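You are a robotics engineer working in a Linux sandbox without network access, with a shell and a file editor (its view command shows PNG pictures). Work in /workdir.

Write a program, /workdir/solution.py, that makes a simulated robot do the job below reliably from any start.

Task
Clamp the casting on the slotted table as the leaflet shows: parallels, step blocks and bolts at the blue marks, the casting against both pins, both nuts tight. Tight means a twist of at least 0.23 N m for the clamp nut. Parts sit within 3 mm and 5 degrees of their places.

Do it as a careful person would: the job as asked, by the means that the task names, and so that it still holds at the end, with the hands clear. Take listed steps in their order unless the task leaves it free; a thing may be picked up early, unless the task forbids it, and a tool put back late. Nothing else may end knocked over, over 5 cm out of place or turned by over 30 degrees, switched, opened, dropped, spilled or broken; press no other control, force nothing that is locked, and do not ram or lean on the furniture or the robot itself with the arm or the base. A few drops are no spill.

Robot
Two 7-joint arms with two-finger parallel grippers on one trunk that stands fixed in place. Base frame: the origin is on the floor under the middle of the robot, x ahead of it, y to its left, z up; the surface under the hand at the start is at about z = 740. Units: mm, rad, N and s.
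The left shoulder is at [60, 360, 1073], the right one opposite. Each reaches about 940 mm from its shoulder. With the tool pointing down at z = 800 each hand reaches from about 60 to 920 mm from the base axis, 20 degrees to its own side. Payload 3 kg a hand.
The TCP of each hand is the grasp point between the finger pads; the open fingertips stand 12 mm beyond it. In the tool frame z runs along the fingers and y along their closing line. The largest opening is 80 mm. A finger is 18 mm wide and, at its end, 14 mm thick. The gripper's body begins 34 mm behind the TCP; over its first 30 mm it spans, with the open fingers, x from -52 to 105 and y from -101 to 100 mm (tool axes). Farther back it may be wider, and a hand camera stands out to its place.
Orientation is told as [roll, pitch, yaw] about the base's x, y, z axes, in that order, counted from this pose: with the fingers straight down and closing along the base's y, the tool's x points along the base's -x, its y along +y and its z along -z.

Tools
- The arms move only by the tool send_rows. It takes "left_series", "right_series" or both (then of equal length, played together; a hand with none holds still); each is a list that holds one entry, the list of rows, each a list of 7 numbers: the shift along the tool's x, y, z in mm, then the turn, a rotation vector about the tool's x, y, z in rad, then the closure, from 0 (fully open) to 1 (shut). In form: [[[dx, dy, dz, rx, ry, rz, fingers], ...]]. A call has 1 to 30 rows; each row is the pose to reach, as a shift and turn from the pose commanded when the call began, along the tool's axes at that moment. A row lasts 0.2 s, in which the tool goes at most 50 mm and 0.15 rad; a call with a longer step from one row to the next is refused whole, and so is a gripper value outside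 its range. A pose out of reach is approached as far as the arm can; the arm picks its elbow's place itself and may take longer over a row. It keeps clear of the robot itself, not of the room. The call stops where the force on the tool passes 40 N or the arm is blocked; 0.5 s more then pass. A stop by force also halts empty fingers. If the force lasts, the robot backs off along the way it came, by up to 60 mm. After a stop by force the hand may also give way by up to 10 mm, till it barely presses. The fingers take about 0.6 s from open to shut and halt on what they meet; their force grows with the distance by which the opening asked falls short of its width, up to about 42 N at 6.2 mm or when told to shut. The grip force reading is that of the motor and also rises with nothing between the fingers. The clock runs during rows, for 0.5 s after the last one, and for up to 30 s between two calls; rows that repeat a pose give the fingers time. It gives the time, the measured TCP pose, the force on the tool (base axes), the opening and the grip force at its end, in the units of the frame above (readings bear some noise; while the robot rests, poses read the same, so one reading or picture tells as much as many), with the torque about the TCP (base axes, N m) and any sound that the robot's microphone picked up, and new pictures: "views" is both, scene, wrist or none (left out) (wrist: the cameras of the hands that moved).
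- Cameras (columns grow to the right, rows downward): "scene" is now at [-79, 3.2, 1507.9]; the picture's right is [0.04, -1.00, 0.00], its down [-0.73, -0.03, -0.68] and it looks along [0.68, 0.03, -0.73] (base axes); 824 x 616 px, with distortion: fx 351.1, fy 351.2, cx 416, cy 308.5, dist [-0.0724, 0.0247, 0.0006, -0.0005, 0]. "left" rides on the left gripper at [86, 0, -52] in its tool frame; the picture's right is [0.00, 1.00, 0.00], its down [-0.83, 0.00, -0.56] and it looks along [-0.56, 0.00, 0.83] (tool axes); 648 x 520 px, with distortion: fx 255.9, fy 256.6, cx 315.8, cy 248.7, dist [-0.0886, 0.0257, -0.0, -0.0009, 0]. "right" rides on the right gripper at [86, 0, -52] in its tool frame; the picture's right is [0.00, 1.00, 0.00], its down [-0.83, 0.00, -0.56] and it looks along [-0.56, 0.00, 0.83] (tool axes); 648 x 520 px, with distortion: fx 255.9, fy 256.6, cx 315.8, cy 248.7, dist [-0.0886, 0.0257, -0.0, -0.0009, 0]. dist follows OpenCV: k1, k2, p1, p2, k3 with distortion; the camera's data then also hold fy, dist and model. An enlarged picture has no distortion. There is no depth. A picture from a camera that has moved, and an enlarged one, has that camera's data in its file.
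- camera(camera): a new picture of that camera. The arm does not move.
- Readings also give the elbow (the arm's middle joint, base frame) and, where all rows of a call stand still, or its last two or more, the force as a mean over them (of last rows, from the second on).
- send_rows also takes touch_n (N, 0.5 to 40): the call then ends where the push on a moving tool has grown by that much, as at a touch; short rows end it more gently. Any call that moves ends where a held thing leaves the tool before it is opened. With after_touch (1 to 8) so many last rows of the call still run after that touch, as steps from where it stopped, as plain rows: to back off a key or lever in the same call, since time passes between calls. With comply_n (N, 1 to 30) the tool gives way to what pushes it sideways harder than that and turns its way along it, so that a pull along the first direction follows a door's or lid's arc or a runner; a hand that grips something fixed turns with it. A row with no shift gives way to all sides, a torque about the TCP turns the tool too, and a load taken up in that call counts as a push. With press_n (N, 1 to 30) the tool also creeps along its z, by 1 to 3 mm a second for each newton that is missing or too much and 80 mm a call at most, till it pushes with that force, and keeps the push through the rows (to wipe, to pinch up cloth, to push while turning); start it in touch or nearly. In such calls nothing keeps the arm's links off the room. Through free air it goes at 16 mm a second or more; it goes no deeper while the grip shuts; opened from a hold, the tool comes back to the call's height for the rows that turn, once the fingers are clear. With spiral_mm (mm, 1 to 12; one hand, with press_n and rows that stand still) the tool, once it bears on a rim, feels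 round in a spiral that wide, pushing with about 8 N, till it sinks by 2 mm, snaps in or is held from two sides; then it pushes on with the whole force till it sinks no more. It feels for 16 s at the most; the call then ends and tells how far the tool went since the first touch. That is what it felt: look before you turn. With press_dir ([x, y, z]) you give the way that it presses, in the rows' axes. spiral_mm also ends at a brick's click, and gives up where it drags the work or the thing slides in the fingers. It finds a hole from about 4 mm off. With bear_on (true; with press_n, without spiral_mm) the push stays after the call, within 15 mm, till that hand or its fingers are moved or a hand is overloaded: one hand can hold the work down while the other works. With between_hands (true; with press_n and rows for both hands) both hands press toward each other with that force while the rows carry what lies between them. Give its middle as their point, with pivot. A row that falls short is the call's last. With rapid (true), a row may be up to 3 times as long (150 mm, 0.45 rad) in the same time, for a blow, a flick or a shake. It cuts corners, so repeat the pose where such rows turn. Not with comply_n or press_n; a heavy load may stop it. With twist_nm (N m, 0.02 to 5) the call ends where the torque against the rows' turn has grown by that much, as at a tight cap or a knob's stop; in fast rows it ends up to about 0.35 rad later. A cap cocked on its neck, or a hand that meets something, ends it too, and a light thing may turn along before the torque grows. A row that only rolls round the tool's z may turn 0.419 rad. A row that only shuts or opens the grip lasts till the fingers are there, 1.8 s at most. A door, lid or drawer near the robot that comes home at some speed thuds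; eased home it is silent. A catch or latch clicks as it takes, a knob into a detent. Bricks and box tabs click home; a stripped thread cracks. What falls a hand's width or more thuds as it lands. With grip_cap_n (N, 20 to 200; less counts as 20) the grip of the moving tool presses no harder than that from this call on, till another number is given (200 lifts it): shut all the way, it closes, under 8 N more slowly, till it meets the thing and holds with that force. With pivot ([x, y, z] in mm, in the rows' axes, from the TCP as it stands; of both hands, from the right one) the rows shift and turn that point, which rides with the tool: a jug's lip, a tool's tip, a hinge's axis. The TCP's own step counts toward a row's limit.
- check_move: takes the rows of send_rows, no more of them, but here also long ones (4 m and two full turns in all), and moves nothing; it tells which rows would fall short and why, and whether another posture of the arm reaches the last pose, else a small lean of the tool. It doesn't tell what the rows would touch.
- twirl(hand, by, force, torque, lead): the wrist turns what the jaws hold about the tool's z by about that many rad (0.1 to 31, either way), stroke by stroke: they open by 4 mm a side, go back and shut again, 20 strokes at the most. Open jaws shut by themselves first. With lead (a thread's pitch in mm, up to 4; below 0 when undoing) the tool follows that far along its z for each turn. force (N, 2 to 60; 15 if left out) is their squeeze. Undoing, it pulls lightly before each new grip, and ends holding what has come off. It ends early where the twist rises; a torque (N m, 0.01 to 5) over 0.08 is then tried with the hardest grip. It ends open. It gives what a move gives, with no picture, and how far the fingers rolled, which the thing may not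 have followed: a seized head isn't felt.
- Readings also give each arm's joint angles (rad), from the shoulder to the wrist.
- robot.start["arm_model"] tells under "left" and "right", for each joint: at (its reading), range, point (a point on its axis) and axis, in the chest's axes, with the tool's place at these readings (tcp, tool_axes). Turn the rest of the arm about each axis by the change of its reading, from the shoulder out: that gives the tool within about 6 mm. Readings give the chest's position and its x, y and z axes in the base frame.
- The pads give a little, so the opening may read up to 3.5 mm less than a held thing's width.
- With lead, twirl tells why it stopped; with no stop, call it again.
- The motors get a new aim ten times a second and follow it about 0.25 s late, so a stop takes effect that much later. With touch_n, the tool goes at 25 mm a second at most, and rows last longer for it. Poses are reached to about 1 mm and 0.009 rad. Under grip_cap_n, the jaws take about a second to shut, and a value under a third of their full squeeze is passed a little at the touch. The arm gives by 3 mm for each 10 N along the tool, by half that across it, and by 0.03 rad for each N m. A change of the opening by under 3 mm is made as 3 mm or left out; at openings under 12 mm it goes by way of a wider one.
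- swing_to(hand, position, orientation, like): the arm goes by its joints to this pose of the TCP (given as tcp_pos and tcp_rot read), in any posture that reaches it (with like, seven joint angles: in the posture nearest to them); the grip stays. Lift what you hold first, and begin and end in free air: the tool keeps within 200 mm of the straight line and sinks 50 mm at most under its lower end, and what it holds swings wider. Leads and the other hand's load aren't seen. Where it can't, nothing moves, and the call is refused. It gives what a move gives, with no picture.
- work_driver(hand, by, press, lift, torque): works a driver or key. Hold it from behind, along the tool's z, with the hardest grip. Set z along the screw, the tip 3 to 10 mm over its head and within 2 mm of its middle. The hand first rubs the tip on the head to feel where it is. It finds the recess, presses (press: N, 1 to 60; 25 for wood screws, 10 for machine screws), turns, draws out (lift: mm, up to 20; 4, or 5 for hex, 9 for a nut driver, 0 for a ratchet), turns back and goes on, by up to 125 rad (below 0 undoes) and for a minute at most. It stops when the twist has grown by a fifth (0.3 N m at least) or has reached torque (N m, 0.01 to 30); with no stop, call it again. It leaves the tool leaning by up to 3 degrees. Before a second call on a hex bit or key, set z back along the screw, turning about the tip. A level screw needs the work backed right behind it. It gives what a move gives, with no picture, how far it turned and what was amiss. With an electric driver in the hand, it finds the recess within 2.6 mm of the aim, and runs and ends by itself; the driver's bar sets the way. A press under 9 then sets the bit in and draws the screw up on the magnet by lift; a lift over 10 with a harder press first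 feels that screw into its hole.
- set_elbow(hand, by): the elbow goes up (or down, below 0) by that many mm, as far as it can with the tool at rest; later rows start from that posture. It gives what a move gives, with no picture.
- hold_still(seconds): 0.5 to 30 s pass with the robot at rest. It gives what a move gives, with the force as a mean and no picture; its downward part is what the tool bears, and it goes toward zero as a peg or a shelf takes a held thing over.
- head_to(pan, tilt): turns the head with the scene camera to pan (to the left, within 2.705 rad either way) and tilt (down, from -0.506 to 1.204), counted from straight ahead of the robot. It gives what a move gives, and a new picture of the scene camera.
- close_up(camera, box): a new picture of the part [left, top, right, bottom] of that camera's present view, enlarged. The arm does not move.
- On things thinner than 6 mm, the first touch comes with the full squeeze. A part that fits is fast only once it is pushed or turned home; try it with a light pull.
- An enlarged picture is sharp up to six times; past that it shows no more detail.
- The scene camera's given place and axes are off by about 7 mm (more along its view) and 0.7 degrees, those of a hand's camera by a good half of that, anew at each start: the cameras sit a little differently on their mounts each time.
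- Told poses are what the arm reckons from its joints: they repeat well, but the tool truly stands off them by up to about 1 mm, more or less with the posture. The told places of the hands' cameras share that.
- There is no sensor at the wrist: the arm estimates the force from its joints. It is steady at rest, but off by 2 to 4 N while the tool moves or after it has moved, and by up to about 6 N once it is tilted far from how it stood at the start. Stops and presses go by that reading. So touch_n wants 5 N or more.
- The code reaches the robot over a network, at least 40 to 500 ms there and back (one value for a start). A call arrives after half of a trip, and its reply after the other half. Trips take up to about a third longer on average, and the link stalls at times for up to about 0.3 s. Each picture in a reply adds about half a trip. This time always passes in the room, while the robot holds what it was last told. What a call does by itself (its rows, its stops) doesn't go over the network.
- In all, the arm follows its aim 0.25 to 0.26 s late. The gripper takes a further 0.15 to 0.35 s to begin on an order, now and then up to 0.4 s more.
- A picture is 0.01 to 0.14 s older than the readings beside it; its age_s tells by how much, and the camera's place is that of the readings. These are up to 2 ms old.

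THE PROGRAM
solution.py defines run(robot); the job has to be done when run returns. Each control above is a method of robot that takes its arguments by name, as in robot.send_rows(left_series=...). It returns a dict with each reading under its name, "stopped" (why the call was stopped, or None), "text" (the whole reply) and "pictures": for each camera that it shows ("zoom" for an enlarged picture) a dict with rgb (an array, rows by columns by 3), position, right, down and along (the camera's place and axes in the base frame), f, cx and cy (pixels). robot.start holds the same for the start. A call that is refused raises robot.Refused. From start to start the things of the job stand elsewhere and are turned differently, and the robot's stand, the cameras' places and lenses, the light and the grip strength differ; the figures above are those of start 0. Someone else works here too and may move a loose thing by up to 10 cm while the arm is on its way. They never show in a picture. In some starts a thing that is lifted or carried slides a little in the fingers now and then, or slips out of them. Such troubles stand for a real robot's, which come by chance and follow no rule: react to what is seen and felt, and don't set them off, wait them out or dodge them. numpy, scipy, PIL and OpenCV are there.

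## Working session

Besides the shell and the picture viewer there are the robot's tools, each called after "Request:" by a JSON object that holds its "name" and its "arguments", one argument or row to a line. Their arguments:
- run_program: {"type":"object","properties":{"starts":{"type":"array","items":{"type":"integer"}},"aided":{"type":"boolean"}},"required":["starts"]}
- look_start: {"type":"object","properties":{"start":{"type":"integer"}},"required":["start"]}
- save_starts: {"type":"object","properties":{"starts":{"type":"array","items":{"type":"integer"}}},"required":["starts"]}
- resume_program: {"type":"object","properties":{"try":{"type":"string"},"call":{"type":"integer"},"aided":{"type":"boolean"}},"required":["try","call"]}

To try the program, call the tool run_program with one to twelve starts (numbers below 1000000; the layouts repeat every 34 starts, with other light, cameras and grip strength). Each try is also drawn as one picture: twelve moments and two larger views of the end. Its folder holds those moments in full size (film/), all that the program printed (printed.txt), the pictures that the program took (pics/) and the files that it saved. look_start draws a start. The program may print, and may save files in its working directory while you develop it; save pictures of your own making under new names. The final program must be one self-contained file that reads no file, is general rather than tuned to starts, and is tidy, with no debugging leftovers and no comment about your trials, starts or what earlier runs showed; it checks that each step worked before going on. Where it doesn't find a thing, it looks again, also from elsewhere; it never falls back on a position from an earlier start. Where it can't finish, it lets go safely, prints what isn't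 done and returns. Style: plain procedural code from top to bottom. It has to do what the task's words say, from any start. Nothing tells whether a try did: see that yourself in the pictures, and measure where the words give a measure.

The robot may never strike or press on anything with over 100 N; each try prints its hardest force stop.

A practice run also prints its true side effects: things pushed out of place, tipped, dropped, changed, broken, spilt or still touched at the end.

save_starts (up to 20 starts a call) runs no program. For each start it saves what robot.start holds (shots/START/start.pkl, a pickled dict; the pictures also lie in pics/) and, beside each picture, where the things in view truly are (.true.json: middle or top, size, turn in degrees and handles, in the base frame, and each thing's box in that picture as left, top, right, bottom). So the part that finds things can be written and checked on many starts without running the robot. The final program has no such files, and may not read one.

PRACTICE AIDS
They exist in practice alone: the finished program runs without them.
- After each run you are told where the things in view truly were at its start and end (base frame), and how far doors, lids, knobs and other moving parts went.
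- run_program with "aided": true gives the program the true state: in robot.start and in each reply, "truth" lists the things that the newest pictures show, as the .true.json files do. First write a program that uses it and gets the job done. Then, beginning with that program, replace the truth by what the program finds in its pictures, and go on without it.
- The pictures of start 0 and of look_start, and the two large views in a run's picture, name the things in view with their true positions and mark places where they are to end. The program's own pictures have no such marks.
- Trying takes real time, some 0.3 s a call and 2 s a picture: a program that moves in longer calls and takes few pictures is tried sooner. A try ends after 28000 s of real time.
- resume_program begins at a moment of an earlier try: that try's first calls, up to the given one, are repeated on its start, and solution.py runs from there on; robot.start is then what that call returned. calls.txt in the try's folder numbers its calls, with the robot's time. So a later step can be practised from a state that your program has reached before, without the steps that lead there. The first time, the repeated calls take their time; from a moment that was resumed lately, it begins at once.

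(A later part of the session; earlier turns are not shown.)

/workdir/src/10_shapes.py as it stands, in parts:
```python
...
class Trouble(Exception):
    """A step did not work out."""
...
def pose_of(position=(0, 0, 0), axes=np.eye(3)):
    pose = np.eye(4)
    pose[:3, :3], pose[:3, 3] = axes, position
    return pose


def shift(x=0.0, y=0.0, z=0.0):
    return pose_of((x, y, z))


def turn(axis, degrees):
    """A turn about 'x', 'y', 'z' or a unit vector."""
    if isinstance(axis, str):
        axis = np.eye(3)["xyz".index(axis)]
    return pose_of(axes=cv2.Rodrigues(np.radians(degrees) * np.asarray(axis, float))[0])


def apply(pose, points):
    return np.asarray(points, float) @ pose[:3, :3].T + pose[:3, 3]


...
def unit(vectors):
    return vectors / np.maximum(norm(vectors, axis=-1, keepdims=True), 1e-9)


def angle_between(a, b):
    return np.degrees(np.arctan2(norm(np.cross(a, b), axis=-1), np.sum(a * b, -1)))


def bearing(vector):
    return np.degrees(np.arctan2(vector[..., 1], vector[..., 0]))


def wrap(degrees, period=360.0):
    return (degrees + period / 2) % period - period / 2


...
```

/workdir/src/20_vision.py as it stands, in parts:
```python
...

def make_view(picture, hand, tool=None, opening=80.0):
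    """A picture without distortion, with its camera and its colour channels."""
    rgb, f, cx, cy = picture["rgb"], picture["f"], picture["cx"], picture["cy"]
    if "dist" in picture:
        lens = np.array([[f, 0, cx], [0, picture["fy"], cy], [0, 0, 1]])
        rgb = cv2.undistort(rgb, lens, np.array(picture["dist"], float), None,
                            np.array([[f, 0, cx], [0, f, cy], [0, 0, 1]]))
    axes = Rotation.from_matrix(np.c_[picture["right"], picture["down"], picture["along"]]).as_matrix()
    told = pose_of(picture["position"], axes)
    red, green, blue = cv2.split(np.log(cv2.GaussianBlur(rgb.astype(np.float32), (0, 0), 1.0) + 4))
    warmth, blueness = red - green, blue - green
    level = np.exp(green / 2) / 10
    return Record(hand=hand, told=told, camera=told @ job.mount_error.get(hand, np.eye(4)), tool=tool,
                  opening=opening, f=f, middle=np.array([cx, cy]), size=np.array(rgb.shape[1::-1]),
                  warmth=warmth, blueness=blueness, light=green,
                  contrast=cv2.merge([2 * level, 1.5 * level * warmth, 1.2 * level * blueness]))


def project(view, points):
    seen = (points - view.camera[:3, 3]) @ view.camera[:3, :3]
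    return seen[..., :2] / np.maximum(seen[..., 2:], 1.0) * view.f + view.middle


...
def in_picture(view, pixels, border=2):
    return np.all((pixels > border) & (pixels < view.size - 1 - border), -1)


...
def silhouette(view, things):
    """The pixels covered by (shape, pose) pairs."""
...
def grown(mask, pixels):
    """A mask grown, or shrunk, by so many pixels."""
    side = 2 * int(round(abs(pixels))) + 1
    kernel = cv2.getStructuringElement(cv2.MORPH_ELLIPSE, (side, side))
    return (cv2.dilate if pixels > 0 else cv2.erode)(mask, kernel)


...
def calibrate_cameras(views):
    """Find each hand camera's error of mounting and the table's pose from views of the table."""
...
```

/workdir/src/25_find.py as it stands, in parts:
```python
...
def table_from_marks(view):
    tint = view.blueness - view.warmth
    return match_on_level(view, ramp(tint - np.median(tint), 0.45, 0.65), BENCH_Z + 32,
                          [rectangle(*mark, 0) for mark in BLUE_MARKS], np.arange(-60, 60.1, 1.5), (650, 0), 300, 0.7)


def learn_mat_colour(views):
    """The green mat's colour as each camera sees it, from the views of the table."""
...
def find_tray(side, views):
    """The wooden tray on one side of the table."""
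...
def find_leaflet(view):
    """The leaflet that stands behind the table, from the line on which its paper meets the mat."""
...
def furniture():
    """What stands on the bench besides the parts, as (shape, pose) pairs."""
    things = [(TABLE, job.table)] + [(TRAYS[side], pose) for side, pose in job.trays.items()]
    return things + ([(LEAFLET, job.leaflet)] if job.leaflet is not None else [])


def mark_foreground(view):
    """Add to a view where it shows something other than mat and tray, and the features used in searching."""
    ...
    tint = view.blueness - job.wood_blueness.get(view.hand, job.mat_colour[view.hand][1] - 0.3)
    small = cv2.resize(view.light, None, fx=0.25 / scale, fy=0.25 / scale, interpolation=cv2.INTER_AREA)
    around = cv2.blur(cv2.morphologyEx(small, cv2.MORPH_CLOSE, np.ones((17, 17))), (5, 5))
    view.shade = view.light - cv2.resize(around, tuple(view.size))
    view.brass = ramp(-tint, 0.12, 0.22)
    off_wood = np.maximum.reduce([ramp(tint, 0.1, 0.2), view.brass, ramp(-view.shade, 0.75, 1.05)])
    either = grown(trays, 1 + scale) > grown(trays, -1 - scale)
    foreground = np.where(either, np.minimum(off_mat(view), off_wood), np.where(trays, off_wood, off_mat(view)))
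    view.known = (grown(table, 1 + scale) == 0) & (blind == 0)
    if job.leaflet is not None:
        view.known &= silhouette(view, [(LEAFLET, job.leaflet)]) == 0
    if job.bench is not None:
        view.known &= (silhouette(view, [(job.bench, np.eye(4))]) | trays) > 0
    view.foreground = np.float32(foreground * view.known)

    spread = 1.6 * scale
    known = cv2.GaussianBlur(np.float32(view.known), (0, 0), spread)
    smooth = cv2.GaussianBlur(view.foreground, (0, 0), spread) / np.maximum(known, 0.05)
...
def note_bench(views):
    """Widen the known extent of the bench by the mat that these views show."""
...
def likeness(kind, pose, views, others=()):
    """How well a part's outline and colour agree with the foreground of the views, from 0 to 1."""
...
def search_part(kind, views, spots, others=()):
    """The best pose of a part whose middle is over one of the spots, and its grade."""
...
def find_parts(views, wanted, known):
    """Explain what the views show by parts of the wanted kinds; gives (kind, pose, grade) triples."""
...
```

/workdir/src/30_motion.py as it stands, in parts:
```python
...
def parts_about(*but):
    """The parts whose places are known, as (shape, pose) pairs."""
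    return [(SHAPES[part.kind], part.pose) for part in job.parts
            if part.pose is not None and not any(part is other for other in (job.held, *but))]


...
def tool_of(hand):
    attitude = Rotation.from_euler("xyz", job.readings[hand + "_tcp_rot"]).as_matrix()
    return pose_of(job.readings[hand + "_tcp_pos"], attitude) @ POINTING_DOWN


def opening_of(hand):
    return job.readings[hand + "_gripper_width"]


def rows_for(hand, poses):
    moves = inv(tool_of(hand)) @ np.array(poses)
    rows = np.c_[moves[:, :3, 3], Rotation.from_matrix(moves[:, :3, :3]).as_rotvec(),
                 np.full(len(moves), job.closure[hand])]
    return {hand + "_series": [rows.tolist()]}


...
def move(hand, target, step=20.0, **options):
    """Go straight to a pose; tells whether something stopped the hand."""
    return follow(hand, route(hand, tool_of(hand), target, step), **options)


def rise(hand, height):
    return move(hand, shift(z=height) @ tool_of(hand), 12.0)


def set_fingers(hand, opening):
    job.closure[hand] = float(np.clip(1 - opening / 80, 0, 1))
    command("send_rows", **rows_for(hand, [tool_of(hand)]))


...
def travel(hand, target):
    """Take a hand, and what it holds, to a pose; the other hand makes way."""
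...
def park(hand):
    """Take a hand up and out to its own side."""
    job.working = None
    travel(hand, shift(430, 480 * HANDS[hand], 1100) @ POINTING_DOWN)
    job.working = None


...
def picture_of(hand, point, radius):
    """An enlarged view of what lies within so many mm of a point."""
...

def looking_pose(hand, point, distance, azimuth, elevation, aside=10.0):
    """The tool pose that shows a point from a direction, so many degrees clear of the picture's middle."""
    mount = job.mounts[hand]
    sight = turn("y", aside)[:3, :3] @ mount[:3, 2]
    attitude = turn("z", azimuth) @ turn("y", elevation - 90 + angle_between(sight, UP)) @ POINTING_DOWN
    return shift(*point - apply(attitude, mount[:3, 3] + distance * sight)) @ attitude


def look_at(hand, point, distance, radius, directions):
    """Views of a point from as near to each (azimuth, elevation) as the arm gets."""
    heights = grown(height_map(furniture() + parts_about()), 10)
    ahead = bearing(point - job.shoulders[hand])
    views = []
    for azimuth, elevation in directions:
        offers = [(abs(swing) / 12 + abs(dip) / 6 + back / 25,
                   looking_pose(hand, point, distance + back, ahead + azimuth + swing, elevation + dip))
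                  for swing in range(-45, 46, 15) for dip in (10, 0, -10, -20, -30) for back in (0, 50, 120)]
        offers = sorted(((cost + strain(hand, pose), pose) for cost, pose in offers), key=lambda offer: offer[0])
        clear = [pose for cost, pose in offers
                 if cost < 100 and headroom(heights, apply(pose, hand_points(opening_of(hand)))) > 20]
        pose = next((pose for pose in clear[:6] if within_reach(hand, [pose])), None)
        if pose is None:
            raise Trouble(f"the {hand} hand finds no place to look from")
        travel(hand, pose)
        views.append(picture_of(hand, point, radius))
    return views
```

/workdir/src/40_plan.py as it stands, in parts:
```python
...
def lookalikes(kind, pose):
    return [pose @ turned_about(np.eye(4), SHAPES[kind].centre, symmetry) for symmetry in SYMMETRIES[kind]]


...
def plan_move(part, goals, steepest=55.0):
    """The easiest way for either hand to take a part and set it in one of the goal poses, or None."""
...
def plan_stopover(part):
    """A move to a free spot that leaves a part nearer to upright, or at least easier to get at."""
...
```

```bash
cd /workdir && cat > src/50_job.py <<'EOF'


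# ---------------------------------------------------------------- keeping track of the bench

def centre_of(part):
    return apply(part.pose, SHAPES[part.kind].centre)


def forget(part):
    job.parts = [other for other in job.parts if other is not part]


def take_stock(views, focus=None):
    """Bring the list of loose parts up to date with these views."""
    for view in views:
        mark_foreground(view)
    for part in list(job.parts):
        shape, others = SHAPES[part.kind], parts_about(part)
        if part.step or not all(in_picture(view, project(view, apply(part.pose, shape.corners))).mean() > 0.7
                                for view in views):
            continue
        pose, share = fit_shape(shape, part.pose, views, (3, 2, 1.5, 1, 1), others=lambda view: in_the_way(view, others))
        offers = [(pose, share * likeness(part.kind, pose, views, others))]
        if part is focus:
            spots = centre_of(part)[:2] + np.mgrid[-15:15.1:2.5, -15:15.1:2.5].reshape(2, -1).T
            offers.append(search_part(part.kind, views, spots, others))
        part.pose, part.grade = max(offers, key=lambda offer: offer[1])
        if part.grade < 0.4:
            forget(part)
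    sure = [part.kind for part in job.parts if part.step or part.grade > 0.55]
    wanted = [kind for kind in SHAPES for _ in range(2 - (kind == "casting") - sure.count(kind))]
    for kind, pose, grade in find_parts(views, wanted, parts_about()):
        job.parts.append(Record(kind=kind, pose=pose, grade=grade, step=None))


def survey(hand, point, swing=0):
    """Two wide views of the bench around a point."""
    views = look_at(hand, point, 440, 260, [(swing - 15 * HANDS[hand], 82), (swing + 20 * HANDS[hand], 58)])
    note_bench(views)
    return views


def get_bearings():
    """Find the table, calibrate the hand cameras on it, then find the leaflet, the trays and the parts."""
    for hand in HANDS:
        park(hand)
    for pan, tilt in ((0.0, 0.82), (0.25, 0.9), (-0.25, 0.75)):
        table, score = table_from_marks(make_view(command("head_to", pan=pan, tilt=tilt)["pictures"]["scene"], "scene"))
        if score < 0.15:
            continue
        job.table = table
        views = [view for hand in HANDS
                 for view in look_at(hand, table[:3, 3], 250, 115, [(0, 45), (-55, 60), (55, 60)])]
        if calibrate_cameras(views):
            break
    else:
        raise Trouble("the slotted table was not found")
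    learn_mat_colour(views)
    behind = job.table[:3, 3] + [230, 0, -32]
    for hand in reversed(HANDS):
        if job.leaflet is None:
            find_leaflet(look_at(hand, behind, 520, 300, [(0, 55)])[0])
        for swing in (0, 35, -35):
            views = survey(hand, job.table[:3, 3] + [-15, 300 * HANDS[hand], -30], swing)
            if find_tray(hand, views):
                break
        take_stock(views)


def nearer_hand(point):
    return min(HANDS, key=lambda hand: norm(point - job.shoulders[hand]) - 60 * (hand == job.working))


def find_loose_part(kind, side):
    """A part of this kind, seen from close by, with those views."""
    middle = job.table[:3, 3] - [0, 0, 30]
    sign = np.sign(side)
    places = [middle + [x, y * sign, 0] for x, y in ((-15, 300), (-100, 0), (-15, -300), (0, 550), (0, -550))]
    surveys = [(place, swing) for swing in (0, 50, -50) for place in places]
    for _ in range(25):
        offers = [part for part in job.parts if part.kind == kind and not part.step]
        if not offers:
            if not surveys:
                break
            place, swing = surveys.pop(0)
            take_stock(survey(nearer_hand(place), place, swing))
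            continue
        part = max(offers, key=lambda part: min(part.grade, 0.6) + 0.1 * np.tanh(sign * (part.pose[1, 3] - middle[1]) / 200))
        point = centre_of(part)
        hand = nearer_hand(point)
        views = look_at(hand, point, 210, 85, [(40 * HANDS[hand], 52), (-30 * HANDS[hand], 66)])
        take_stock(views, part)
        if any(part is other for other in job.parts) and norm(centre_of(part) - point) < 40:
            return part, views
    raise Trouble(f"no {kind} was found")


# ---------------------------------------------------------------- taking and setting down

def pick_up(part, plan, views):
    """Check from above that the part is still there, take it and lift it."""
    hand, shape, others = plan.hand, SHAPES[part.kind], parts_about(part)
    set_fingers(hand, plan.opening)
    travel(hand, shift(z=45) @ part.pose @ plan.tool)
    view = picture_of(hand, centre_of(part), shape.radius + 20)
    pose, share = fit_shape(shape, part.pose, [view], (2, 1.5, 1, 1), (1, 1, 0.5, 1, 1, 1.5),
                            others=lambda view: in_the_way(view, others))
    if share < 0.3:
        raise Trouble(f"the {part.kind} is not where it was")
    part.pose = pose
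    grip = pose @ plan.tool
    for height, step in ((24, 10), (12, 4), (0, 2.5)):
        if move(hand, shift(z=height) @ grip, step, touch_n=8):
            raise Trouble(f"the fingers met something at the {part.kind}")
    set_fingers(hand, 0)
    if not -3.8 < opening_of(hand) - plan.width < 1.5:
        set_fingers(hand, plan.opening)
        raise Trouble(f"the fingers did not close on the {part.kind}")
    job.held, job.grip, job.hold = part, plan, inv(plan.tool)
    if rise(hand, 25):
        raise Trouble(f"the {part.kind} did not come free")


def measure_hold(view):
    """Find how the held part sits in the fingers."""
    shape = SHAPES[job.held.kind]
    results = []
    for slides in ([(0, 0, 0)], [(x, z, tilt) for x in (0, -5, 5) for z in (0, 5, 10) for tilt in (0, -12, 12, -25, 25)]):
        results += [fit_shape(shape, view.tool @ shift(x, 0, z) @ turn("y", tilt) @ job.hold, [view], (3, 2, 1.5, 1, 0.7, 0.5),
                              (3, 0.5, 3, 0.7, 8, 0.7), view.tool[:3, :3], in_the_way) for x, z, tilt in slides]
        pose, share = max(results, key=lambda result: result[1])
        if share > 0.6:
            break
    if share < 0.3:
        raise Trouble(f"the {job.held.kind} cannot be made out in the fingers")
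    job.hold = inv(view.tool) @ pose
    view.load = [(shape, pose)]


def measure_table(view, *but):
    """The table's pose as this view shows it."""
    others = parts_about(*but)
    table, share = fit_shape(TABLE, job.table, [view], (2.5, 2, 1.5, 1, 0.7), (1.5, 1.5, 1, 0.3, 0.3, 0.5),
                             others=lambda view: in_the_way(view, others))
    if share < 0.2:
        raise Trouble("the table is not where it was")
    return table


def held_pose(hand):
    return tool_of(hand) @ job.hold


def carry(hand, pose, step=5.0, touch=8.0):
    """Move the held part straight to a pose; tells whether it met something."""
    return move(hand, pose @ inv(job.hold), step, touch_n=touch)


def line_up(hand, pose):
    """Bring the held part exactly to a pose in free air."""
    for height in (3.0, 1.5, 0.5, 0.0):
        if carry(hand, shift(z=height) @ pose):
            raise Trouble(f"the {job.held.kind} met something")
        if height < 2 and norm((held_pose(hand) - pose)[:2, 3]) < 0.2:
            break


def lower(hand, goal, step=0.7):
    """Lower the held part till it touches; gives its height above the goal."""
    carry(hand, shift(z=-2) @ goal, step, 6.0)
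    return held_pose(hand)[2, 3] - goal[2, 3]


def let_go(hand):
    job.held.pose = held_pose(hand)
    job.held = None
    set_fingers(hand, job.grip.release)


def hover_over(hand, goal, height):
    """Hold the part above its goal, and give the goal as the hand's camera shows it."""
    travel(hand, shift(z=height) @ goal @ inv(job.hold))
    view = picture_of(hand, apply(goal, SHAPES[job.held.kind].centre) + [0, 0, height / 2], 55)
    measure_hold(view)
    return measure_table(view) @ inv(job.table) @ goal, view


def set_down(hand, goal):
    """Stand the held part on what is under its goal."""
    line_up(hand, shift(z=2.5) @ goal)
    if lower(hand, goal) > 2:
        raise Trouble(f"something is under the {job.held.kind}")
    let_go(hand)


def stop_over(hand, goal):
    """Put the held part down on a free spot."""
    travel(hand, shift(z=15) @ goal @ inv(job.hold))
    measure_hold(picture_of(hand, apply(held_pose(hand), SHAPES[job.held.kind].centre), 50))
    set_down(hand, goal)
    rise(hand, 45)


def feel_into_place(hand, goal, mouth):
    """Lower the held part into a hole, or over a bolt, that it meets at the height of mouth above the goal."""
    line_up(hand, shift(z=mouth + 2) @ goal)
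    if carry(hand, shift(z=mouth - 4) @ goal, 0.5, 6.0):
        down = tool_of(hand)[2, :3] * -1
        reply = command("send_rows", **rows_for(hand, [tool_of(hand)] * 5), press_n=8, spiral_mm=2.5, press_dir=down.tolist())
        print("SPIRAL", reply["text"][-400:], held_pose(hand)[:3, 3] - goal[:3, 3])
        goal = shift(*(held_pose(hand) - goal)[:2, 3]) @ goal
    return lower(hand, goal, 1.0)


def place_plain(hand, goal):
    set_down(hand, hover_over(hand, goal, 14)[0])


def place_pin(hand, goal):
    goal, _ = hover_over(hand, goal, 26)
    height = feel_into_place(hand, goal, 12)
    print("pin height", height)
    if height > 1.5:
        raise Trouble("the pin does not go into its hole")
    let_go(hand)


def place_casting(hand, goal):
    """Set the casting down just short of the pins, then push it against them with the near finger."""
    forward = job.table[:3, 0]
    set_down(hand, shift(*-1.2 * forward) @ hover_over(hand, goal, 24)[0])
    start = tool_of(hand)
    gap = (job.grip.release - job.grip.width) / 2
    if not move(hand, shift(*(gap + 4) * forward) @ start, 0.4, touch_n=6):
        raise Trouble("the casting does not come up against the pins")
    move(hand, shift(*forward) @ start)


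def place_bolt(hand, goal):
    """Feel the table's top with the bolt's head, then slide the head into the slot from the front."""
    forward, outward = job.table[:3, 0], job.table[:3, 1] * np.sign(apply(inv(job.table), goal[:3, 3])[1])
    on_top = shift(*(-55 * forward + 22 * outward + 19 * UP))
    goal, _ = hover_over(hand, on_top @ goal, 12)
    line_up(hand, shift(z=2.5) @ goal)
    height = lower(hand, goal, 0.4)
    print("bolt top height", height)
    if abs(height) > 1.8:
        raise Trouble("the bolt does not meet the table's top")
    goal = shift(z=height + 0.75) @ inv(on_top) @ goal
    mouth = shift(*-84 * forward) @ goal
    rise(hand, 6)
    carry(hand, shift(z=25) @ mouth)
    for side, up in ((0, 0), (0, 0.5), (0, -0.5), (0.6, 0), (-0.6, 0)):
        offset = shift(*(side * outward + up * UP))
        line_up(hand, offset @ mouth)
        if not carry(hand, shift(*18 * forward) @ offset @ mouth, 1.0, 7.0) and not carry(hand, offset @ goal, 3.0, 14.0):
            break
        print("bolt stuck", apply(inv(job.table), held_pose(hand)[:3, 3]))
        carry(hand, offset @ mouth, 3.0, 20.0)
    else:
        raise Trouble("the bolt does not go into its slot")
    let_go(hand)


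def over_bolt(hand, goal):
    """Look at the bolt past the held part; gives the goal centred on it, and the height of the bolt's top above that."""
    bolt = min((part for part in job.parts if part.kind == "bolt" and part.step), key=lambda part: norm(centre_of(part) - goal[:3, 3]))
    mouth = apply(bolt.pose, [0, 0, 87])[2] - goal[2, 3]
    tool = goal @ inv(job.hold)
    overhang = np.max((apply(goal, SHAPES[job.held.kind].corners) - centre_of(bolt)) @ tool[:3, 0])
    aside = shift(*-unit(tool[:3, 0] * [1, 1, 0]) * max(0.0, overhang - 10))
    seen, view = hover_over(hand, aside @ goal, mouth + 14)
    local = seen @ inv(aside @ goal)
    others = [(TABLE, job.table)] + parts_about(bolt)
    pose, share = fit_shape(SHAPES["bolt"], local @ bolt.pose, [view], (3, 2, 1.5, 1, 0.7, 0.5), (1.5, 0.7, 0.1, 0.3, 0.3, 0.1),
                            job.table[:3, :3], lambda view: in_the_way(view, others))
    if share < 0.3:
        raise Trouble("the bolt is not where it was")
    goal = local @ goal
    miss = apply(pose, [0, 0, 87]) - goal[:3, 3]
    if job.held.kind == "strap":
        miss = job.table[:3, 0] * (miss @ job.table[:3, 0])
    return shift(*miss[:2]) @ goal, mouth


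def place_on_bolt(hand, goal):
    height = feel_into_place(hand, *over_bolt(hand, goal))
    print("height", height)
    if height > 1.8:
        raise Trouble(f"the {job.held.kind} does not go down over the bolt")
    let_go(hand)


def place_nut(hand, goal):
    goal, mouth = over_bolt(hand, goal)
    line_up(hand, shift(z=mouth + 2) @ goal)
    print("nut height", lower(hand, goal, 0.5), mouth)
    job.held.pose = goal
    job.held = None
    for _ in range(3):
        reply = command("twirl", hand=hand, by=25, force=15, torque=0.33, lead=1.5)
        print("TWIRL", reply["stopped"], [k for k in reply if not k.startswith(("left", "right", "chest", "head"))], reply["text"][-300:], held_pose(hand)[:3, 3] - goal[:3, 3])
        if reply["stopped"]:
            break
    set_fingers(hand, 40)


# ---------------------------------------------------------------- the job

# The leaflet's steps: a kind of part, its place on the table, and how it gets there.
STEPS = [Record(kind=kind, name=name, pose=pose, place=place) for kind, name, pose, place in (
    ("parallel", "back parallel", shift(14.3) @ turn("z", 90), place_plain),
    ("parallel", "front parallel", shift(-14.3) @ turn("z", 90), place_plain),
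    ("pin", "right pin", shift(33, -30, -12), place_pin),
    ("pin", "left pin", shift(33, 30, -12), place_pin),
    ("casting", "casting", shift(0, 0, 18) @ turn("z", 90), place_casting),
    ("bolt", "left bolt", shift(0, 60, -19), place_bolt),
    ("bolt", "right bolt", shift(0, -60, -19), place_bolt),
    ("block", "right step block", shift(-12, -99), place_plain),
    ("block", "left step block", shift(-12, 99), place_plain),
    ("strap", "left strap", shift(0, 69, 42) @ turn("z", 90), place_on_bolt),
    ("strap", "right strap", shift(0, -69, 42) @ turn("z", -90), place_on_bolt),
    ("washer", "right washer", shift(0, -60, 55), place_on_bolt),
    ("washer", "left washer", shift(0, 60, 55), place_on_bolt),
    ("nut", "left nut", shift(0, 60, 60), place_nut),
    ("nut", "right nut", shift(0, -60, 60), place_nut))]


def misplacement(kind, pose, goal):
    """How far a part is from its goal, in mm and degrees."""
    shape = SHAPES[kind]
    poses = np.array(lookalikes(kind, pose))
    turns = angle_between(poses[:, :3, 2], goal[:3, 2])
    if kind not in ROUND:
        turns = np.maximum(turns, angle_between(poses[:, :3, 0], goal[:3, 0]))
    return norm(apply(pose, shape.centre) - apply(goal, shape.centre)), turns.min()


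def check_placed(hand, part, step):
    """Rise from a part that was set in its place and see whether it sits there."""
    shape, others = SHAPES[part.kind], [(TABLE, job.table)] + parts_about(part)
    rise(hand, 45)
    view = picture_of(hand, centre_of(part), 60)
    local = measure_table(view) @ inv(job.table)
    pose, share = fit_shape(shape, part.pose, [view], (3, 2, 1.5, 1, 0.7), (2, 2, 1, 2, 2, 3),
                            others=lambda view: in_the_way(view, others))
    part.pose = inv(local) @ pose
    distance, angle = misplacement(part.kind, part.pose, job.table @ step.pose)
    print(f"{step.name}: {distance:.1f} mm and {angle:.1f} degrees from its place ({share:.2f})")
    if share < 0.3 or distance > 2.2 or angle > 3.5:
        raise Trouble(f"the {step.name} does not sit in its place")
    part.step = step


def recover():
    """After a mishap, get the working hand clear and put down what it holds."""
    hand = job.working
    if job.held and opening_of(hand) < job.grip.width - 4.5:
        forget(job.held)
        job.held = None
    if hand:
        rise(hand, 40)
    if job.held:
        raise SystemExit("held")


def do_step(step):
    for _ in range(4):
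        try:
            part, views = find_loose_part(step.kind, step.pose[1, 3] or (1 if step.kind == "casting" else -1))
            plan = plan_move(part, lookalikes(step.kind, job.table @ step.pose), 4.0 if step.kind == "nut" else 55.0)
            if plan is None:
                plan = plan_stopover(part)
                pick_up(part, plan, views)
                stop_over(plan.hand, plan.goal)
                continue
            pick_up(part, plan, views)
            step.place(plan.hand, plan.goal)
            check_placed(plan.hand, part, step)
            return
        except Trouble as trouble:
            print(f"{step.name}: {trouble}")
            recover()
    raise Trouble(f"the {step.name} could not be put in its place")


def begin(robot):
    start = robot.start
    job.robot, job.readings, job.working = robot, start, None
    job.closure = {hand: 0.0 for hand in HANDS}
    job.table = job.leaflet = job.bench = job.held = None
    job.parts, job.trays, job.mount_error, job.mat_colour, job.wood_blueness = [], {}, {}, {}, {}
    chest = pose_of(start["chest position"], np.transpose(start["chest axes"]))
    job.shoulders = {hand: apply(chest, start["arm_model"][hand]["point"][1]) for hand in HANDS}
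    job.mounts = {hand: inv(tool_of(hand)) @ make_view(start["pictures"][hand], hand).told for hand in HANDS}


def run(robot):
    begin(robot)
    try:
        get_bearings()
        for step in STEPS:
            do_step(step)
    except Trouble as trouble:
        print(f"Not done: {trouble}")
    park(job.working)
EOF
python3 - <<'EOF'
s=open('/workdir/src/20_vision.py').read()
s=s.replace('def make_view(picture, hand, tool=None, opening=80.0):','def make_view(picture, hand):')
s=s.replace('''tool=tool,
                  opening=opening, f=f,''','''tool=None,
                  load=[], f=f,''')
open('/workdir/src/20_vision.py','w').write(s)
s=open('/workdir/src/25_find.py').read()
s=s.replace('''    things = [(TABLE, job.table)] + [(TRAYS[side], pose) for side, pose in job.trays.items()]
    return things + ([(LEAFLET, job.leaflet)] if job.leaflet is not None else [])''','''    things = [(TABLE, job.table), (LEAFLET, job.leaflet)] + [(TRAYS[side], pose) for side, pose in job.trays.items()]
    return [(shape, pose) for shape, pose in things if pose is not None]''')
s=s.replace('''    view.known = (grown(table, 1 + scale) == 0) & (blind == 0)
''','''    tops = silhouette(view, [(TRAY_BOARD, pose @ np.diag([1, 1, 0, 1])) for pose in job.trays.values()])
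    view.known = (grown(table, 1 + scale) == 0) & (blind == 0)
    view.known &= (grown(np.uint8(trays > tops), 1) == 0) | (view.brass > 0.5)
''')
open('/workdir/src/25_find.py','w').write(s)
s=open('/workdir/src/30_motion.py').read()
s=s.replace('''def looking_pose(hand, point, distance, azimuth, elevation, aside=10.0):''','''def looking_pose(hand, point, distance, azimuth, elevation, aside):''')
s=s.replace('''    views = []
    for azimuth''','''    aside = np.clip(np.degrees(np.arctan2(radius, distance)) - 14, 0, 14)
    views = []
    for azimuth''')
s=s.replace("elevation + dip))","elevation + dip, aside))")
open('/workdir/src/30_motion.py','w').write(s)
EOF
cat > dev.py <<'EOF'


# ================= DEV HOOKS =================
import pickle, time, os, json, sys, traceback
np.set_printoptions(precision=1, suppress=True, linewidth=170)
NAMES={'aluminium casting':'casting','clamp nut':'nut','clamp washer':'washer','slotted table':'table','steel parallel':'parallel','step block':'block','stop pin':'pin','strap clamp':'strap','tee bolt':'bolt'}
class D: calls=0; truth=[]; n=0; log=None; t0=time.time(); views=[]
def dlog(*a):
    if D.log is None: D.log=open('dev.txt','w')
    print(f'[{D.calls} {time.time()-D.t0:.0f}s]',*a,file=D.log,flush=True)
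_print=print
def print(*a): _print(*a); dlog('#',*a)
_command=command
def command(name,**kw):
    D.calls+=1; r=_command(name,**kw)
    if r.get('truth'): D.truth=r['truth']
    if r.get('stopped') and 'as much as was asked' not in r['stopped']: dlog('STOP',name,r['stopped'][:200])
    for k in r:
        if 'out of reach' in k or 'sound' in k or 'heard' in k or 'fall short' in k: dlog('NOTE',k,str(r[k])[:150])
    return r
def terr(kind,pose):
    c=apply(pose,SHAPES[kind].centre if kind!='table' else TABLE.centre); o=[t for t in D.truth if NAMES.get(t['name'])==kind]
    if not o: return ''
    m=min(o,key=lambda t:norm(c-t['centre']))
    return f"err {c-m['centre']} tilt {angle_between(pose[:3,2],UP):.1f}/{m['tilt']} dyaw {wrap(bearing(pose[:3,0])-m['yaw'],90):.1f}"
def overlay(v,things,tag):
    im=v.rgb[...,::-1].copy()
    for s,p in things:
        for u in visible_edges(s,p,v,in_the_way(v) if not any(p is q for _,q in v.load) else [])[1]: cv2.circle(im,(int(round(u[0])),int(round(u[1]))),1,(0,0,255) if s is not TABLE else (0,255,255),-1)
    cv2.imwrite(f'v{v.n:03d}_{tag}.jpg',im[::-1,::-1])
_make_view=make_view
def make_view(p,h):
    v=_make_view(p,h); v.rgb=p['rgb']; D.n+=1; v.n=D.n; v.pic=p; v.truth=D.truth; D.views=D.views[-5:]+[v]; return v
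def dump(tag,views,**kw):
    pickle.dump(dict(state=state(),views=[dict(pic=dict(v.pic,rgb=cv2.imencode('.png',v.rgb)[1]),hand=v.hand,tool=v.tool,opening=getattr(v,'opening',80),truth=v.truth) for v in views],**kw),open(f'd{views[-1].n:03d}_{tag}.pkl','wb'))
def state():
    s={k:v for k,v in vars(job).items() if k not in('robot','readings','parts','held','grip')}
    s['parts']=[dict(vars(p),step=p.step.name if p.step else None,held=p is job.held) for p in job.parts]
    return s
def restore(s):
    s=dict(s); parts=s.pop('parts'); vars(job).update(s); job.parts=[]; job.held=None
    for p in parts:
        p=dict(p); h=p.pop('held'); job.parts.append(Record(**dict(p,step=next((t for t in STEPS if t.name==p['step']),None))))
        if h: job.held=job.parts[-1]
_fit=fit_shape
def fit_shape(shape,pose,views,*a,**k):
    r=_fit(shape,pose,views,*a,**k); who=sys._getframe(1).f_code.co_name
    if who in('pick_up','over_bolt','check_placed','measure_table'):
        kind=next((k for k in SHAPES if SHAPES[k] is shape),'table'); v=views[-1]
        dlog(' ',who,f'v{v.n}',kind,f'{r[1]:.2f}',terr(kind,r[0]))
        v.drawn=getattr(v,'drawn',[])+[(shape,r[0])]; overlay(v,v.drawn+v.load,'fit')
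    return r
def wrapf(name,before=None,after=None):
    f=globals()[name]
    def g(*a,**k):
        t=time.time()
        if before: before(*a,**k)
        r=f(*a,**k)
        if after: after(r,time.time()-t,*a,**k)
        return r
    globals()[name]=g
def a_stock(r,t,views,focus=None):
    ps=[p for p in job.parts if not p.step and in_picture(views[0],project(views[0],centre_of(p)))]
    dlog(f'stock v{views[0].n} {t:.1f}s',' '.join(f'{p.kind}{p.grade:.2f}' for p in ps),('| '+focus.kind+' '+terr(focus.kind,focus.pose)) if focus else '')
    for v in views: overlay(v,furniture()+parts_about(),'stock')
wrapf('take_stock',lambda views,focus=None: dump('stock',views,focus=next((i for i,p in enumerate(job.parts) if p is focus),None)),a_stock)
def a_plan(r,t,part,goals,*a):
    dlog(f'plan {part.kind} {t:.1f}s',r and f"{r.hand} cost {r.cost:.1f} w {r.width:.0f} open {r.opening:.0f}/{r.release:.0f} at {r.tool[:3,3]} lean {angle_between((part.pose@r.tool)[:3,2],-UP):.0f}/{angle_between((r.goal@r.tool)[:3,2],-UP):.0f}")
wrapf('plan_move',None,a_plan)
def b_hold(v): D.hold=job.hold; dump('hold',[v])
def a_hold(r,t,v):
    d=job.hold@inv(D.hold); c=SHAPES[job.held.kind].centre
    dlog(f'  hold v{v.n} {t:.1f}s moved',apply(job.hold,c)-apply(D.hold,c),np.degrees(cv2.Rodrigues(d[:3,:3])[0][:,0]),terr(job.held.kind,v.tool@job.hold)); overlay(v,v.load,'fit')
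wrapf('measure_hold',b_hold,a_hold)
wrapf('find_leaflet',lambda v: dump('leaflet',[v]),lambda r,t,v: (dlog('leaflet',r and (job.leaflet[:3,3]-job.table[:3,3],bearing(job.leaflet[:3,0]),bearing(job.table[:3,0]))),overlay(v,furniture(),'leaflet')))
def b_step(step):
    dlog('==== STEP',step.name); pickle.dump((state(),D.n),open(f'state{D.calls}.pkl','wb'))
wrapf('do_step',b_step)
_run=run
def run(robot):
    global begin,get_bearings,STEPS
    if os.path.exists('/workdir/resume.txt') and robot.start['time']>1:
        t,c=open('/workdir/resume.txt').read().split()[:2]; s,D.n=pickle.load(open(f'/workdir/runs/{t}/state{c}.pkl','rb')); D.calls=int(c)
        class R:
            start=dict(robot.start,pictures=s.pop('lenses'))
            Refused=robot.Refused
            def __getattr__(self,k): return getattr(robot,k)
        def begin(_):
            restore(s); job.robot=R(); job.readings=robot.start
            if 'left_tcp_pos' not in robot.start: command('hold_still',seconds=.5)
            job.lenses=R.start['pictures']
        def get_bearings(): pass
        f=globals()['do_step']
        globals()['do_step']=lambda step: None if any(p.step is step for p in job.parts) else f(step)
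    else: job.lenses={h:dict(p,rgb=np.zeros(p['rgb'].shape[:2]+(0,))) for h,p in robot.start['pictures'].items()}
    try: _run(robot)
    except BaseException: dlog(traceback.format_exc()); raise
    finally: dlog('END',job.readings['time'])
EOF
cat > build.sh <<'EOF'
#!/bin/bash
cd /workdir; cat src/*.py > solution.py; [ "$1" = final ] || cat dev.py >> solution.py; python3 -c "import solution"
EOF
chmod +x build.sh; time ./build.sh; python3 -c "
import solution as s; print(len(s.FINGER_SKIN),len(s.PALM_SKIN))"
```

```text
261 922
real	0m0.642s
user	0m0.660s
sys	0m0.091s
```

Request:
{"name": "run_program", "arguments": {
  "starts": [0],
  "aided": true
}}

```text
start 0: the program crashed; ended at 26 s after 13 calls; force stops 0; side effects: none; picture: runs/007_start0/film.png
truly, at the start (base frame, mm): slotted table middle [654.0, 73.0, 756.0], turned -76.0 degrees; aluminium casting middle [788.0, 478.0, 764.0], turned 18.0 degrees; stop pin middle [577.0, 510.0, 763.0], turned 59.0 degrees; tee bolt middle [557.0, 392.0, 796.0], turned -97.0 degrees; steel parallel middle [814.0, -295.0, 757.0], turned -169.0 degrees; step block middle [688.0, 278.0, 773.0], turned -176.0 degrees; strap clamp middle [663.0, 399.0, 766.0], turned -97.0 degrees; clamp washer middle [631.0, 302.0, 762.0], turned -97.0 degrees; stop pin middle [477.0, -298.0, 763.0], turned 46.0 degrees; tee bolt middle [551.0, -241.0, 796.0], turned -90.0 degrees; steel parallel middle [727.0, -278.0, 761.0], turned -146.0 degrees; step block middle [701.0, -167.0, 773.0], turned 148.0 degrees; strap clamp middle [656.0, -260.0, 766.0], turned -90.0 degrees; clamp washer middle [636.0, -160.0, 762.0], turned -90.0 degrees; clamp nut middle [497.0, 372.0, 754.0], turned 73.0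 degrees; clamp nut middle [580.0, -97.0, 754.0], turned -51.0 degrees
truly, at the end (base frame, mm): slotted table middle [654.0, 73.0, 756.0], turned -76.0 degrees; aluminium casting middle [788.0, 478.0, 764.0], turned 18.0 degrees; stop pin middle [577.0, 510.0, 763.0], turned 59.0 degrees; tee bolt middle [557.0, 392.0, 796.0], turned -97.0 degrees; steel parallel middle [814.0, -295.0, 757.0], turned -169.0 degrees; step block middle [688.0, 278.0, 773.0], turned -176.0 degrees; strap clamp middle [663.0, 399.0, 766.0], turned -97.0 degrees; clamp washer middle [631.0, 302.0, 762.0], turned -97.0 degrees; stop pin middle [477.0, -298.0, 763.0], turned 46.0 degrees; tee bolt middle [551.0, -241.0, 796.0], turned -90.0 degrees; steel parallel middle [727.0, -278.0, 761.0], turned -146.0 degrees; step block middle [701.0, -167.0, 773.0], turned 148.0 degrees; strap clamp middle [656.0, -260.0, 766.0], turned -90.0 degrees; clamp washer middle [636.0, -160.0, 762.0], turned -90.0 degrees; clamp nut middle [497.0, 372.0, 754.0], turned 73.0 degrees; clamp nut middle [580.0, -97.0, 754.0], turned -51.0 degrees
lution.py", line 1159, in get_bearings
    for view in look_at(hand, table[:3, 3], 250, 115, [(0, 45), (-55, 60), (55, 60)])]
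                ~~~~~~~^^^^^^^^^^^^^^^^^^^^^^^^^^^^^^^^^^^^^^^^^^^^^^^^^^^^^^^^^^^^^^
  File "solution.py", line 925, in look_at
    pose = next((pose for pose in clear[:6] if within_reach(hand, [pose])), None)
  File "solution.py", line 925, in <genexpr>
    pose = next((pose for pose in clear[:6] if within_reach(hand, [pose])), None)
                                               ~~~~~~~~~~~~^^^^^^^^^^^^^^
  File "solution.py", line 884, in within_reach
    return "fall short" not in command("check_move", **rows_for(hand, poses[:30]))["text"]
                               ~~~~~~~^^^^^^^^^^^^^^^^^^^^^^^^^^^^^^^^^^^^^^^^^^^^
  File "solution.py", line 1531, in command
    if 'out of reach' in k or 'sound' in k or 'heard' in k or 'fall short' in k: dlog('NOTE',k,str(r[k])[:150])
                                                                                 ~~~~^^^^^^^^^^^^^^^^^^^^^^^^^^
  File "solution.py", line 1522, in dlog
    print(f'[{D.calls} {time.time()-D.t0:.0f}s]',*a,file=D.log,flush=True)
    ~~~~~^^^^^^^^^^^^^^^^^^^^^^^^^^^^^^^^^^^^^^^^^^^^^^^^^^^^^^^^^^^^^^^^^
TypeError: print() got an unexpected keyword argument 'file'

During handling of the above exception, another exception occurred:

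Traceback (most recent call last):
  File "solution.py", line 1609, in run
    except BaseException: dlog(traceback.format_exc()); raise
                          ~~~~^^^^^^^^^^^^^^^^^^^^^^^^
  File "solution.py", line 1522, in dlog
    print(f'[{D.calls} {time.time()-D.t0:.0f}s]',*a,file=D.log,flush=True)
    ~~~~~^^^^^^^^^^^^^^^^^^^^^^^^^^^^^^^^^^^^^^^^^^^^^^^^^^^^^^^^^^^^^^^^^
TypeError: print() got an unexpected keyword argument 'file'

During handling of the above exception, another exception occurred:

Traceback (most recent call last):
  File "solution.py", line 1610, in run
    finally: dlog('END',job.readings['time'])
             ~~~~^^^^^^^^^^^^^^^^^^^^^^^^^^^^
  File "solution.py", line 1522, in dlog
    print(f'[{D.calls} {time.time()-D.t0:.0f}s]',*a,file=D.log,flush=True)
    ~~~~~^^^^^^^^^^^^^^^^^^^^^^^^^^^^^^^^^^^^^^^^^^^^^^^^^^^^^^^^^^^^^^^^^
TypeError: print() got an unexpected keyword argument 'file'
```

```bash
cd /workdir && sed -i "s/^    print(f'\[{D.calls}/    _print(f'[{D.calls}/" dev.py && ./build.sh && wc -l src/*
```

```text
  194 src/10_shapes.py
  200 src/20_vision.py
  287 src/25_find.py
  249 src/30_motion.py
  176 src/40_plan.py
  406 src/50_job.py
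 1512 total
```

Request:
{"name": "run_program", "arguments": {
  "starts": [0],
  "aided": true
}}

```text
start 0: the program crashed; ended at 173 s after 87 calls; force stops 0; side effects: clamping parallel1 is still touched; picture: runs/008_start0/film.png
truly, at the start (base frame, mm): slotted table middle [654.0, 73.0, 756.0], turned -76.0 degrees; aluminium casting middle [788.0, 478.0, 764.0], turned 18.0 degrees; stop pin middle [577.0, 510.0, 763.0], turned 59.0 degrees; tee bolt middle [557.0, 392.0, 796.0], turned -97.0 degrees; steel parallel middle [814.0, -295.0, 757.0], turned -169.0 degrees; step block middle [688.0, 278.0, 773.0], turned -176.0 degrees; strap clamp middle [663.0, 399.0, 766.0], turned -97.0 degrees; clamp washer middle [631.0, 302.0, 762.0], turned -97.0 degrees; stop pin middle [477.0, -298.0, 763.0], turned 46.0 degrees; tee bolt middle [551.0, -241.0, 796.0], turned -90.0 degrees; steel parallel middle [727.0, -278.0, 761.0], turned -146.0 degrees; step block middle [701.0, -167.0, 773.0], turned 148.0 degrees; strap clamp middle [656.0, -260.0, 766.0], turned -90.0 degrees; clamp washer middle [636.0, -160.0, 762.0], turned -90.0 degrees; clamp nut middle [497.0, 372.0, 754.0], turned 73.0 degrees; clamp nut middle [580.0, -97.0, 754.0], turned -51.0 degrees
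truly, at the end (base frame, mm): slotted table middle [654.0, 73.0, 756.0], turned -76.0 degrees; aluminium casting middle [788.0, 478.0, 764.0], turned 18.0 degrees; stop pin middle [577.0, 510.0, 763.0], turned 59.0 degrees; tee bolt middle [557.0, 392.0, 796.0], turned -97.0 degrees; steel parallel middle [668.0, 77.0, 781.0], turned -76.0 degrees; step block middle [688.0, 278.0, 773.0], turned -176.0 degrees; strap clamp middle [663.0, 399.0, 766.0], turned -97.0 degrees; clamp washer middle [631.0, 302.0, 762.0], turned -97.0 degrees; stop pin middle [477.0, -298.0, 763.0], turned 46.0 degrees; tee bolt middle [551.0, -241.0, 796.0], turned -90.0 degrees; steel parallel middle [640.0, 70.0, 821.0], turned -77.0 degrees; step block middle [701.0, -167.0, 773.0], turned 148.0 degrees; strap clamp middle [656.0, -260.0, 766.0], turned -90.0 degrees; clamp washer middle [636.0, -160.0, 762.0], turned -90.0 degrees; clamp nut middle [497.0, 372.0, 754.0], turned 73.0 degrees; clamp nut middle [580.0, -97.0, 754.0], turned -51.0 degrees
back parallel: 0.9 mm and 0.4 degrees from its place (0.89)
front parallel: something is under the parallel
held
```

```bash
cd /workdir && cut -c1-220 runs/008_start0/dev.txt | head -60; ls runs/008_start0
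```

```text
[13 12s] NOTE right hand would fall short row 2 (row 2: the arm would meet the other arm; short by 63.0 mm and 0.07 rad; no clear posture reaches the last pose from here; it does with the tool
[26 26s] leaflet (array([217.5, -14.8, -32. ]), np.float64(9.0), np.float64(14.048818199475734))
[32 33s] stock v11 3.2s washer0.86 pin0.80 block0.80 strap0.80 parallel0.79 parallel0.79 nut0.77 bolt0.73 
[39 42s] stock v13 2.5s washer0.85 pin0.85 block0.79 strap0.76 casting0.76 bolt0.70 nut0.45 
[39 42s] ==== STEP back parallel
[46 49s] stock v15 0.3s parallel0.79 parallel0.93 | parallel err [ 0.1 -0.2  0.1] tilt 11.7/12 dyaw -0.2
[47 51s] plan parallel 1.6s right cost 6.5 w 10 open 22/19 at [ 0.3  0.  17.1] lean 9/20
[50 53s]   pick_up v17 parallel 0.94 err [ 0.  -0.6  0.3] tilt 11.7/12 dyaw -0.2
[57 61s]   hold v18 0.0s moved [ 0.  -0.1 -0.2] [-0.2  0.4 -0.3] err [-0.1 -0.2  0.8] tilt 0.2/0 dyaw 0.2
[57 61s]   measure_table v18 table 0.94 err [0.6 0.2 0.2] tilt 0.1/0 dyaw 0.0
[65 68s]   measure_table v19 table 0.96 err [0.7 0.4 0.1] tilt 0.0/0 dyaw 0.0
[65 68s]   check_placed v19 parallel 0.89 err [-0.1  0.3  0.4] tilt 0.4/0 dyaw 0.4
[65 68s] # back parallel: 0.9 mm and 0.4 degrees from its place (0.89)
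[65 68s] ==== STEP front parallel
[71 74s] stock v20 0.3s strap0.80 parallel0.66 | parallel err [ 0.  -0.5 -0.5] tilt 1.2/0 dyaw 0.2
[72 76s] plan parallel 1.6s right cost 6.9 w 10 open 22/14 at [ 0.  0. 15.] lean 1/0
[75 78s]   pick_up v22 parallel 0.90 err [ 0.2 -0.5 -0. ] tilt 0.9/0 dyaw 0.0
[82 90s]   hold v23 0.0s moved [ 0.5 -0.1 -0.1] [-0.1 -0.9 -0.5] err [-0.  -0.4  1.5] tilt 1.2/0 dyaw 0.7
[82 90s]   measure_table v23 table 0.92 err [ 0.6  0.4 -0.1] tilt 0.1/0 dyaw -0.0
[86 94s] # front parallel: something is under the parallel
[87 95s] Traceback (most recent call last):
  File "solution.py", line 1484, in do_step
    step.place(plan.hand, plan.goal)
    ~~~~~~~~~~^^^^^^^^^^^^^^^^^^^^^^
  File "solution.py", line 1322, in place_plain
    set_down(hand, hover_over(hand, goal, 14)[0])
    ~~~~~~~~^^^^^^^^^^^^^^^^^^^^^^^^^^^^^^^^^^^^^
  File "solution.py", line 1298, in set_down
    raise Trouble(f"something is under the {job.held.kind}")
<run_path>.Trouble: something is under the parallel

During handling of the above exception, another exception occurred:

Traceback (most recent call last):
  File "solution.py", line 1608, in run
    try: _run(robot)
         ~~~~^^^^^^^
  File "solution.py", line 1509, in run
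    do_step(step)
    ~~~~~~~^^^^^^
  File "solution.py", line 1570, in g
    r=f(*a,**k)
  File "solution.py", line 1489, in do_step
    recover()
    ~~~~~~~^^
  File "solution.py", line 1470, in recover
    raise SystemExit("held")
SystemExit: held

[87 95s] END 172.3
calls.txt
d010_leaflet.pkl
d012_stock.pkl
d014_stock.pkl
d016_stock.pkl
d018_hold.pkl
d021_stock.pkl
d023_hold.pkl
dev.txt
film
film.png
pics
printed.txt
solution.py
state39.pkl
state65.pkl
v010_leaflet.jpg
v011_stock.jpg
v012_stock.jpg
v013_stock.jpg
v014_stock.jpg
v015_stock.jpg
v016_stock.jpg
v017_fit.jpg
v018_fit.jpg
v019_fit.jpg
v020_stock.jpg
v021_stock.jpg
v022_fit.jpg
v023_fit.jpg
```

```bash
cd /workdir && cat > show.py <<'EOF'
import sys,glob,cv2,numpy as np
run=sys.argv[1]; cols=int(sys.argv[2]); sc=float(sys.argv[3]); ims=[]
for n in sys.argv[4:]:
    f=sorted(glob.glob(f'/workdir/runs/{run}/v{int(n):03d}_*.jpg'))[0]; im=cv2.resize(cv2.imread(f),(int(648*sc),int(520*sc)),interpolation=cv2.INTER_AREA)
    cv2.putText(im,n,(4,16),0,.6,(255,255,255),2); ims.append(im)
while len(ims)%cols: ims.append(ims[0]*0)
cv2.imwrite('/workdir/m.png',np.vstack([np.hstack(ims[i:i+cols]) for i in range(0,len(ims),cols)]))
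EOF
python3 show.py 008_start0 2 0.9 10 20 22 23
```

```text
(no output)
```

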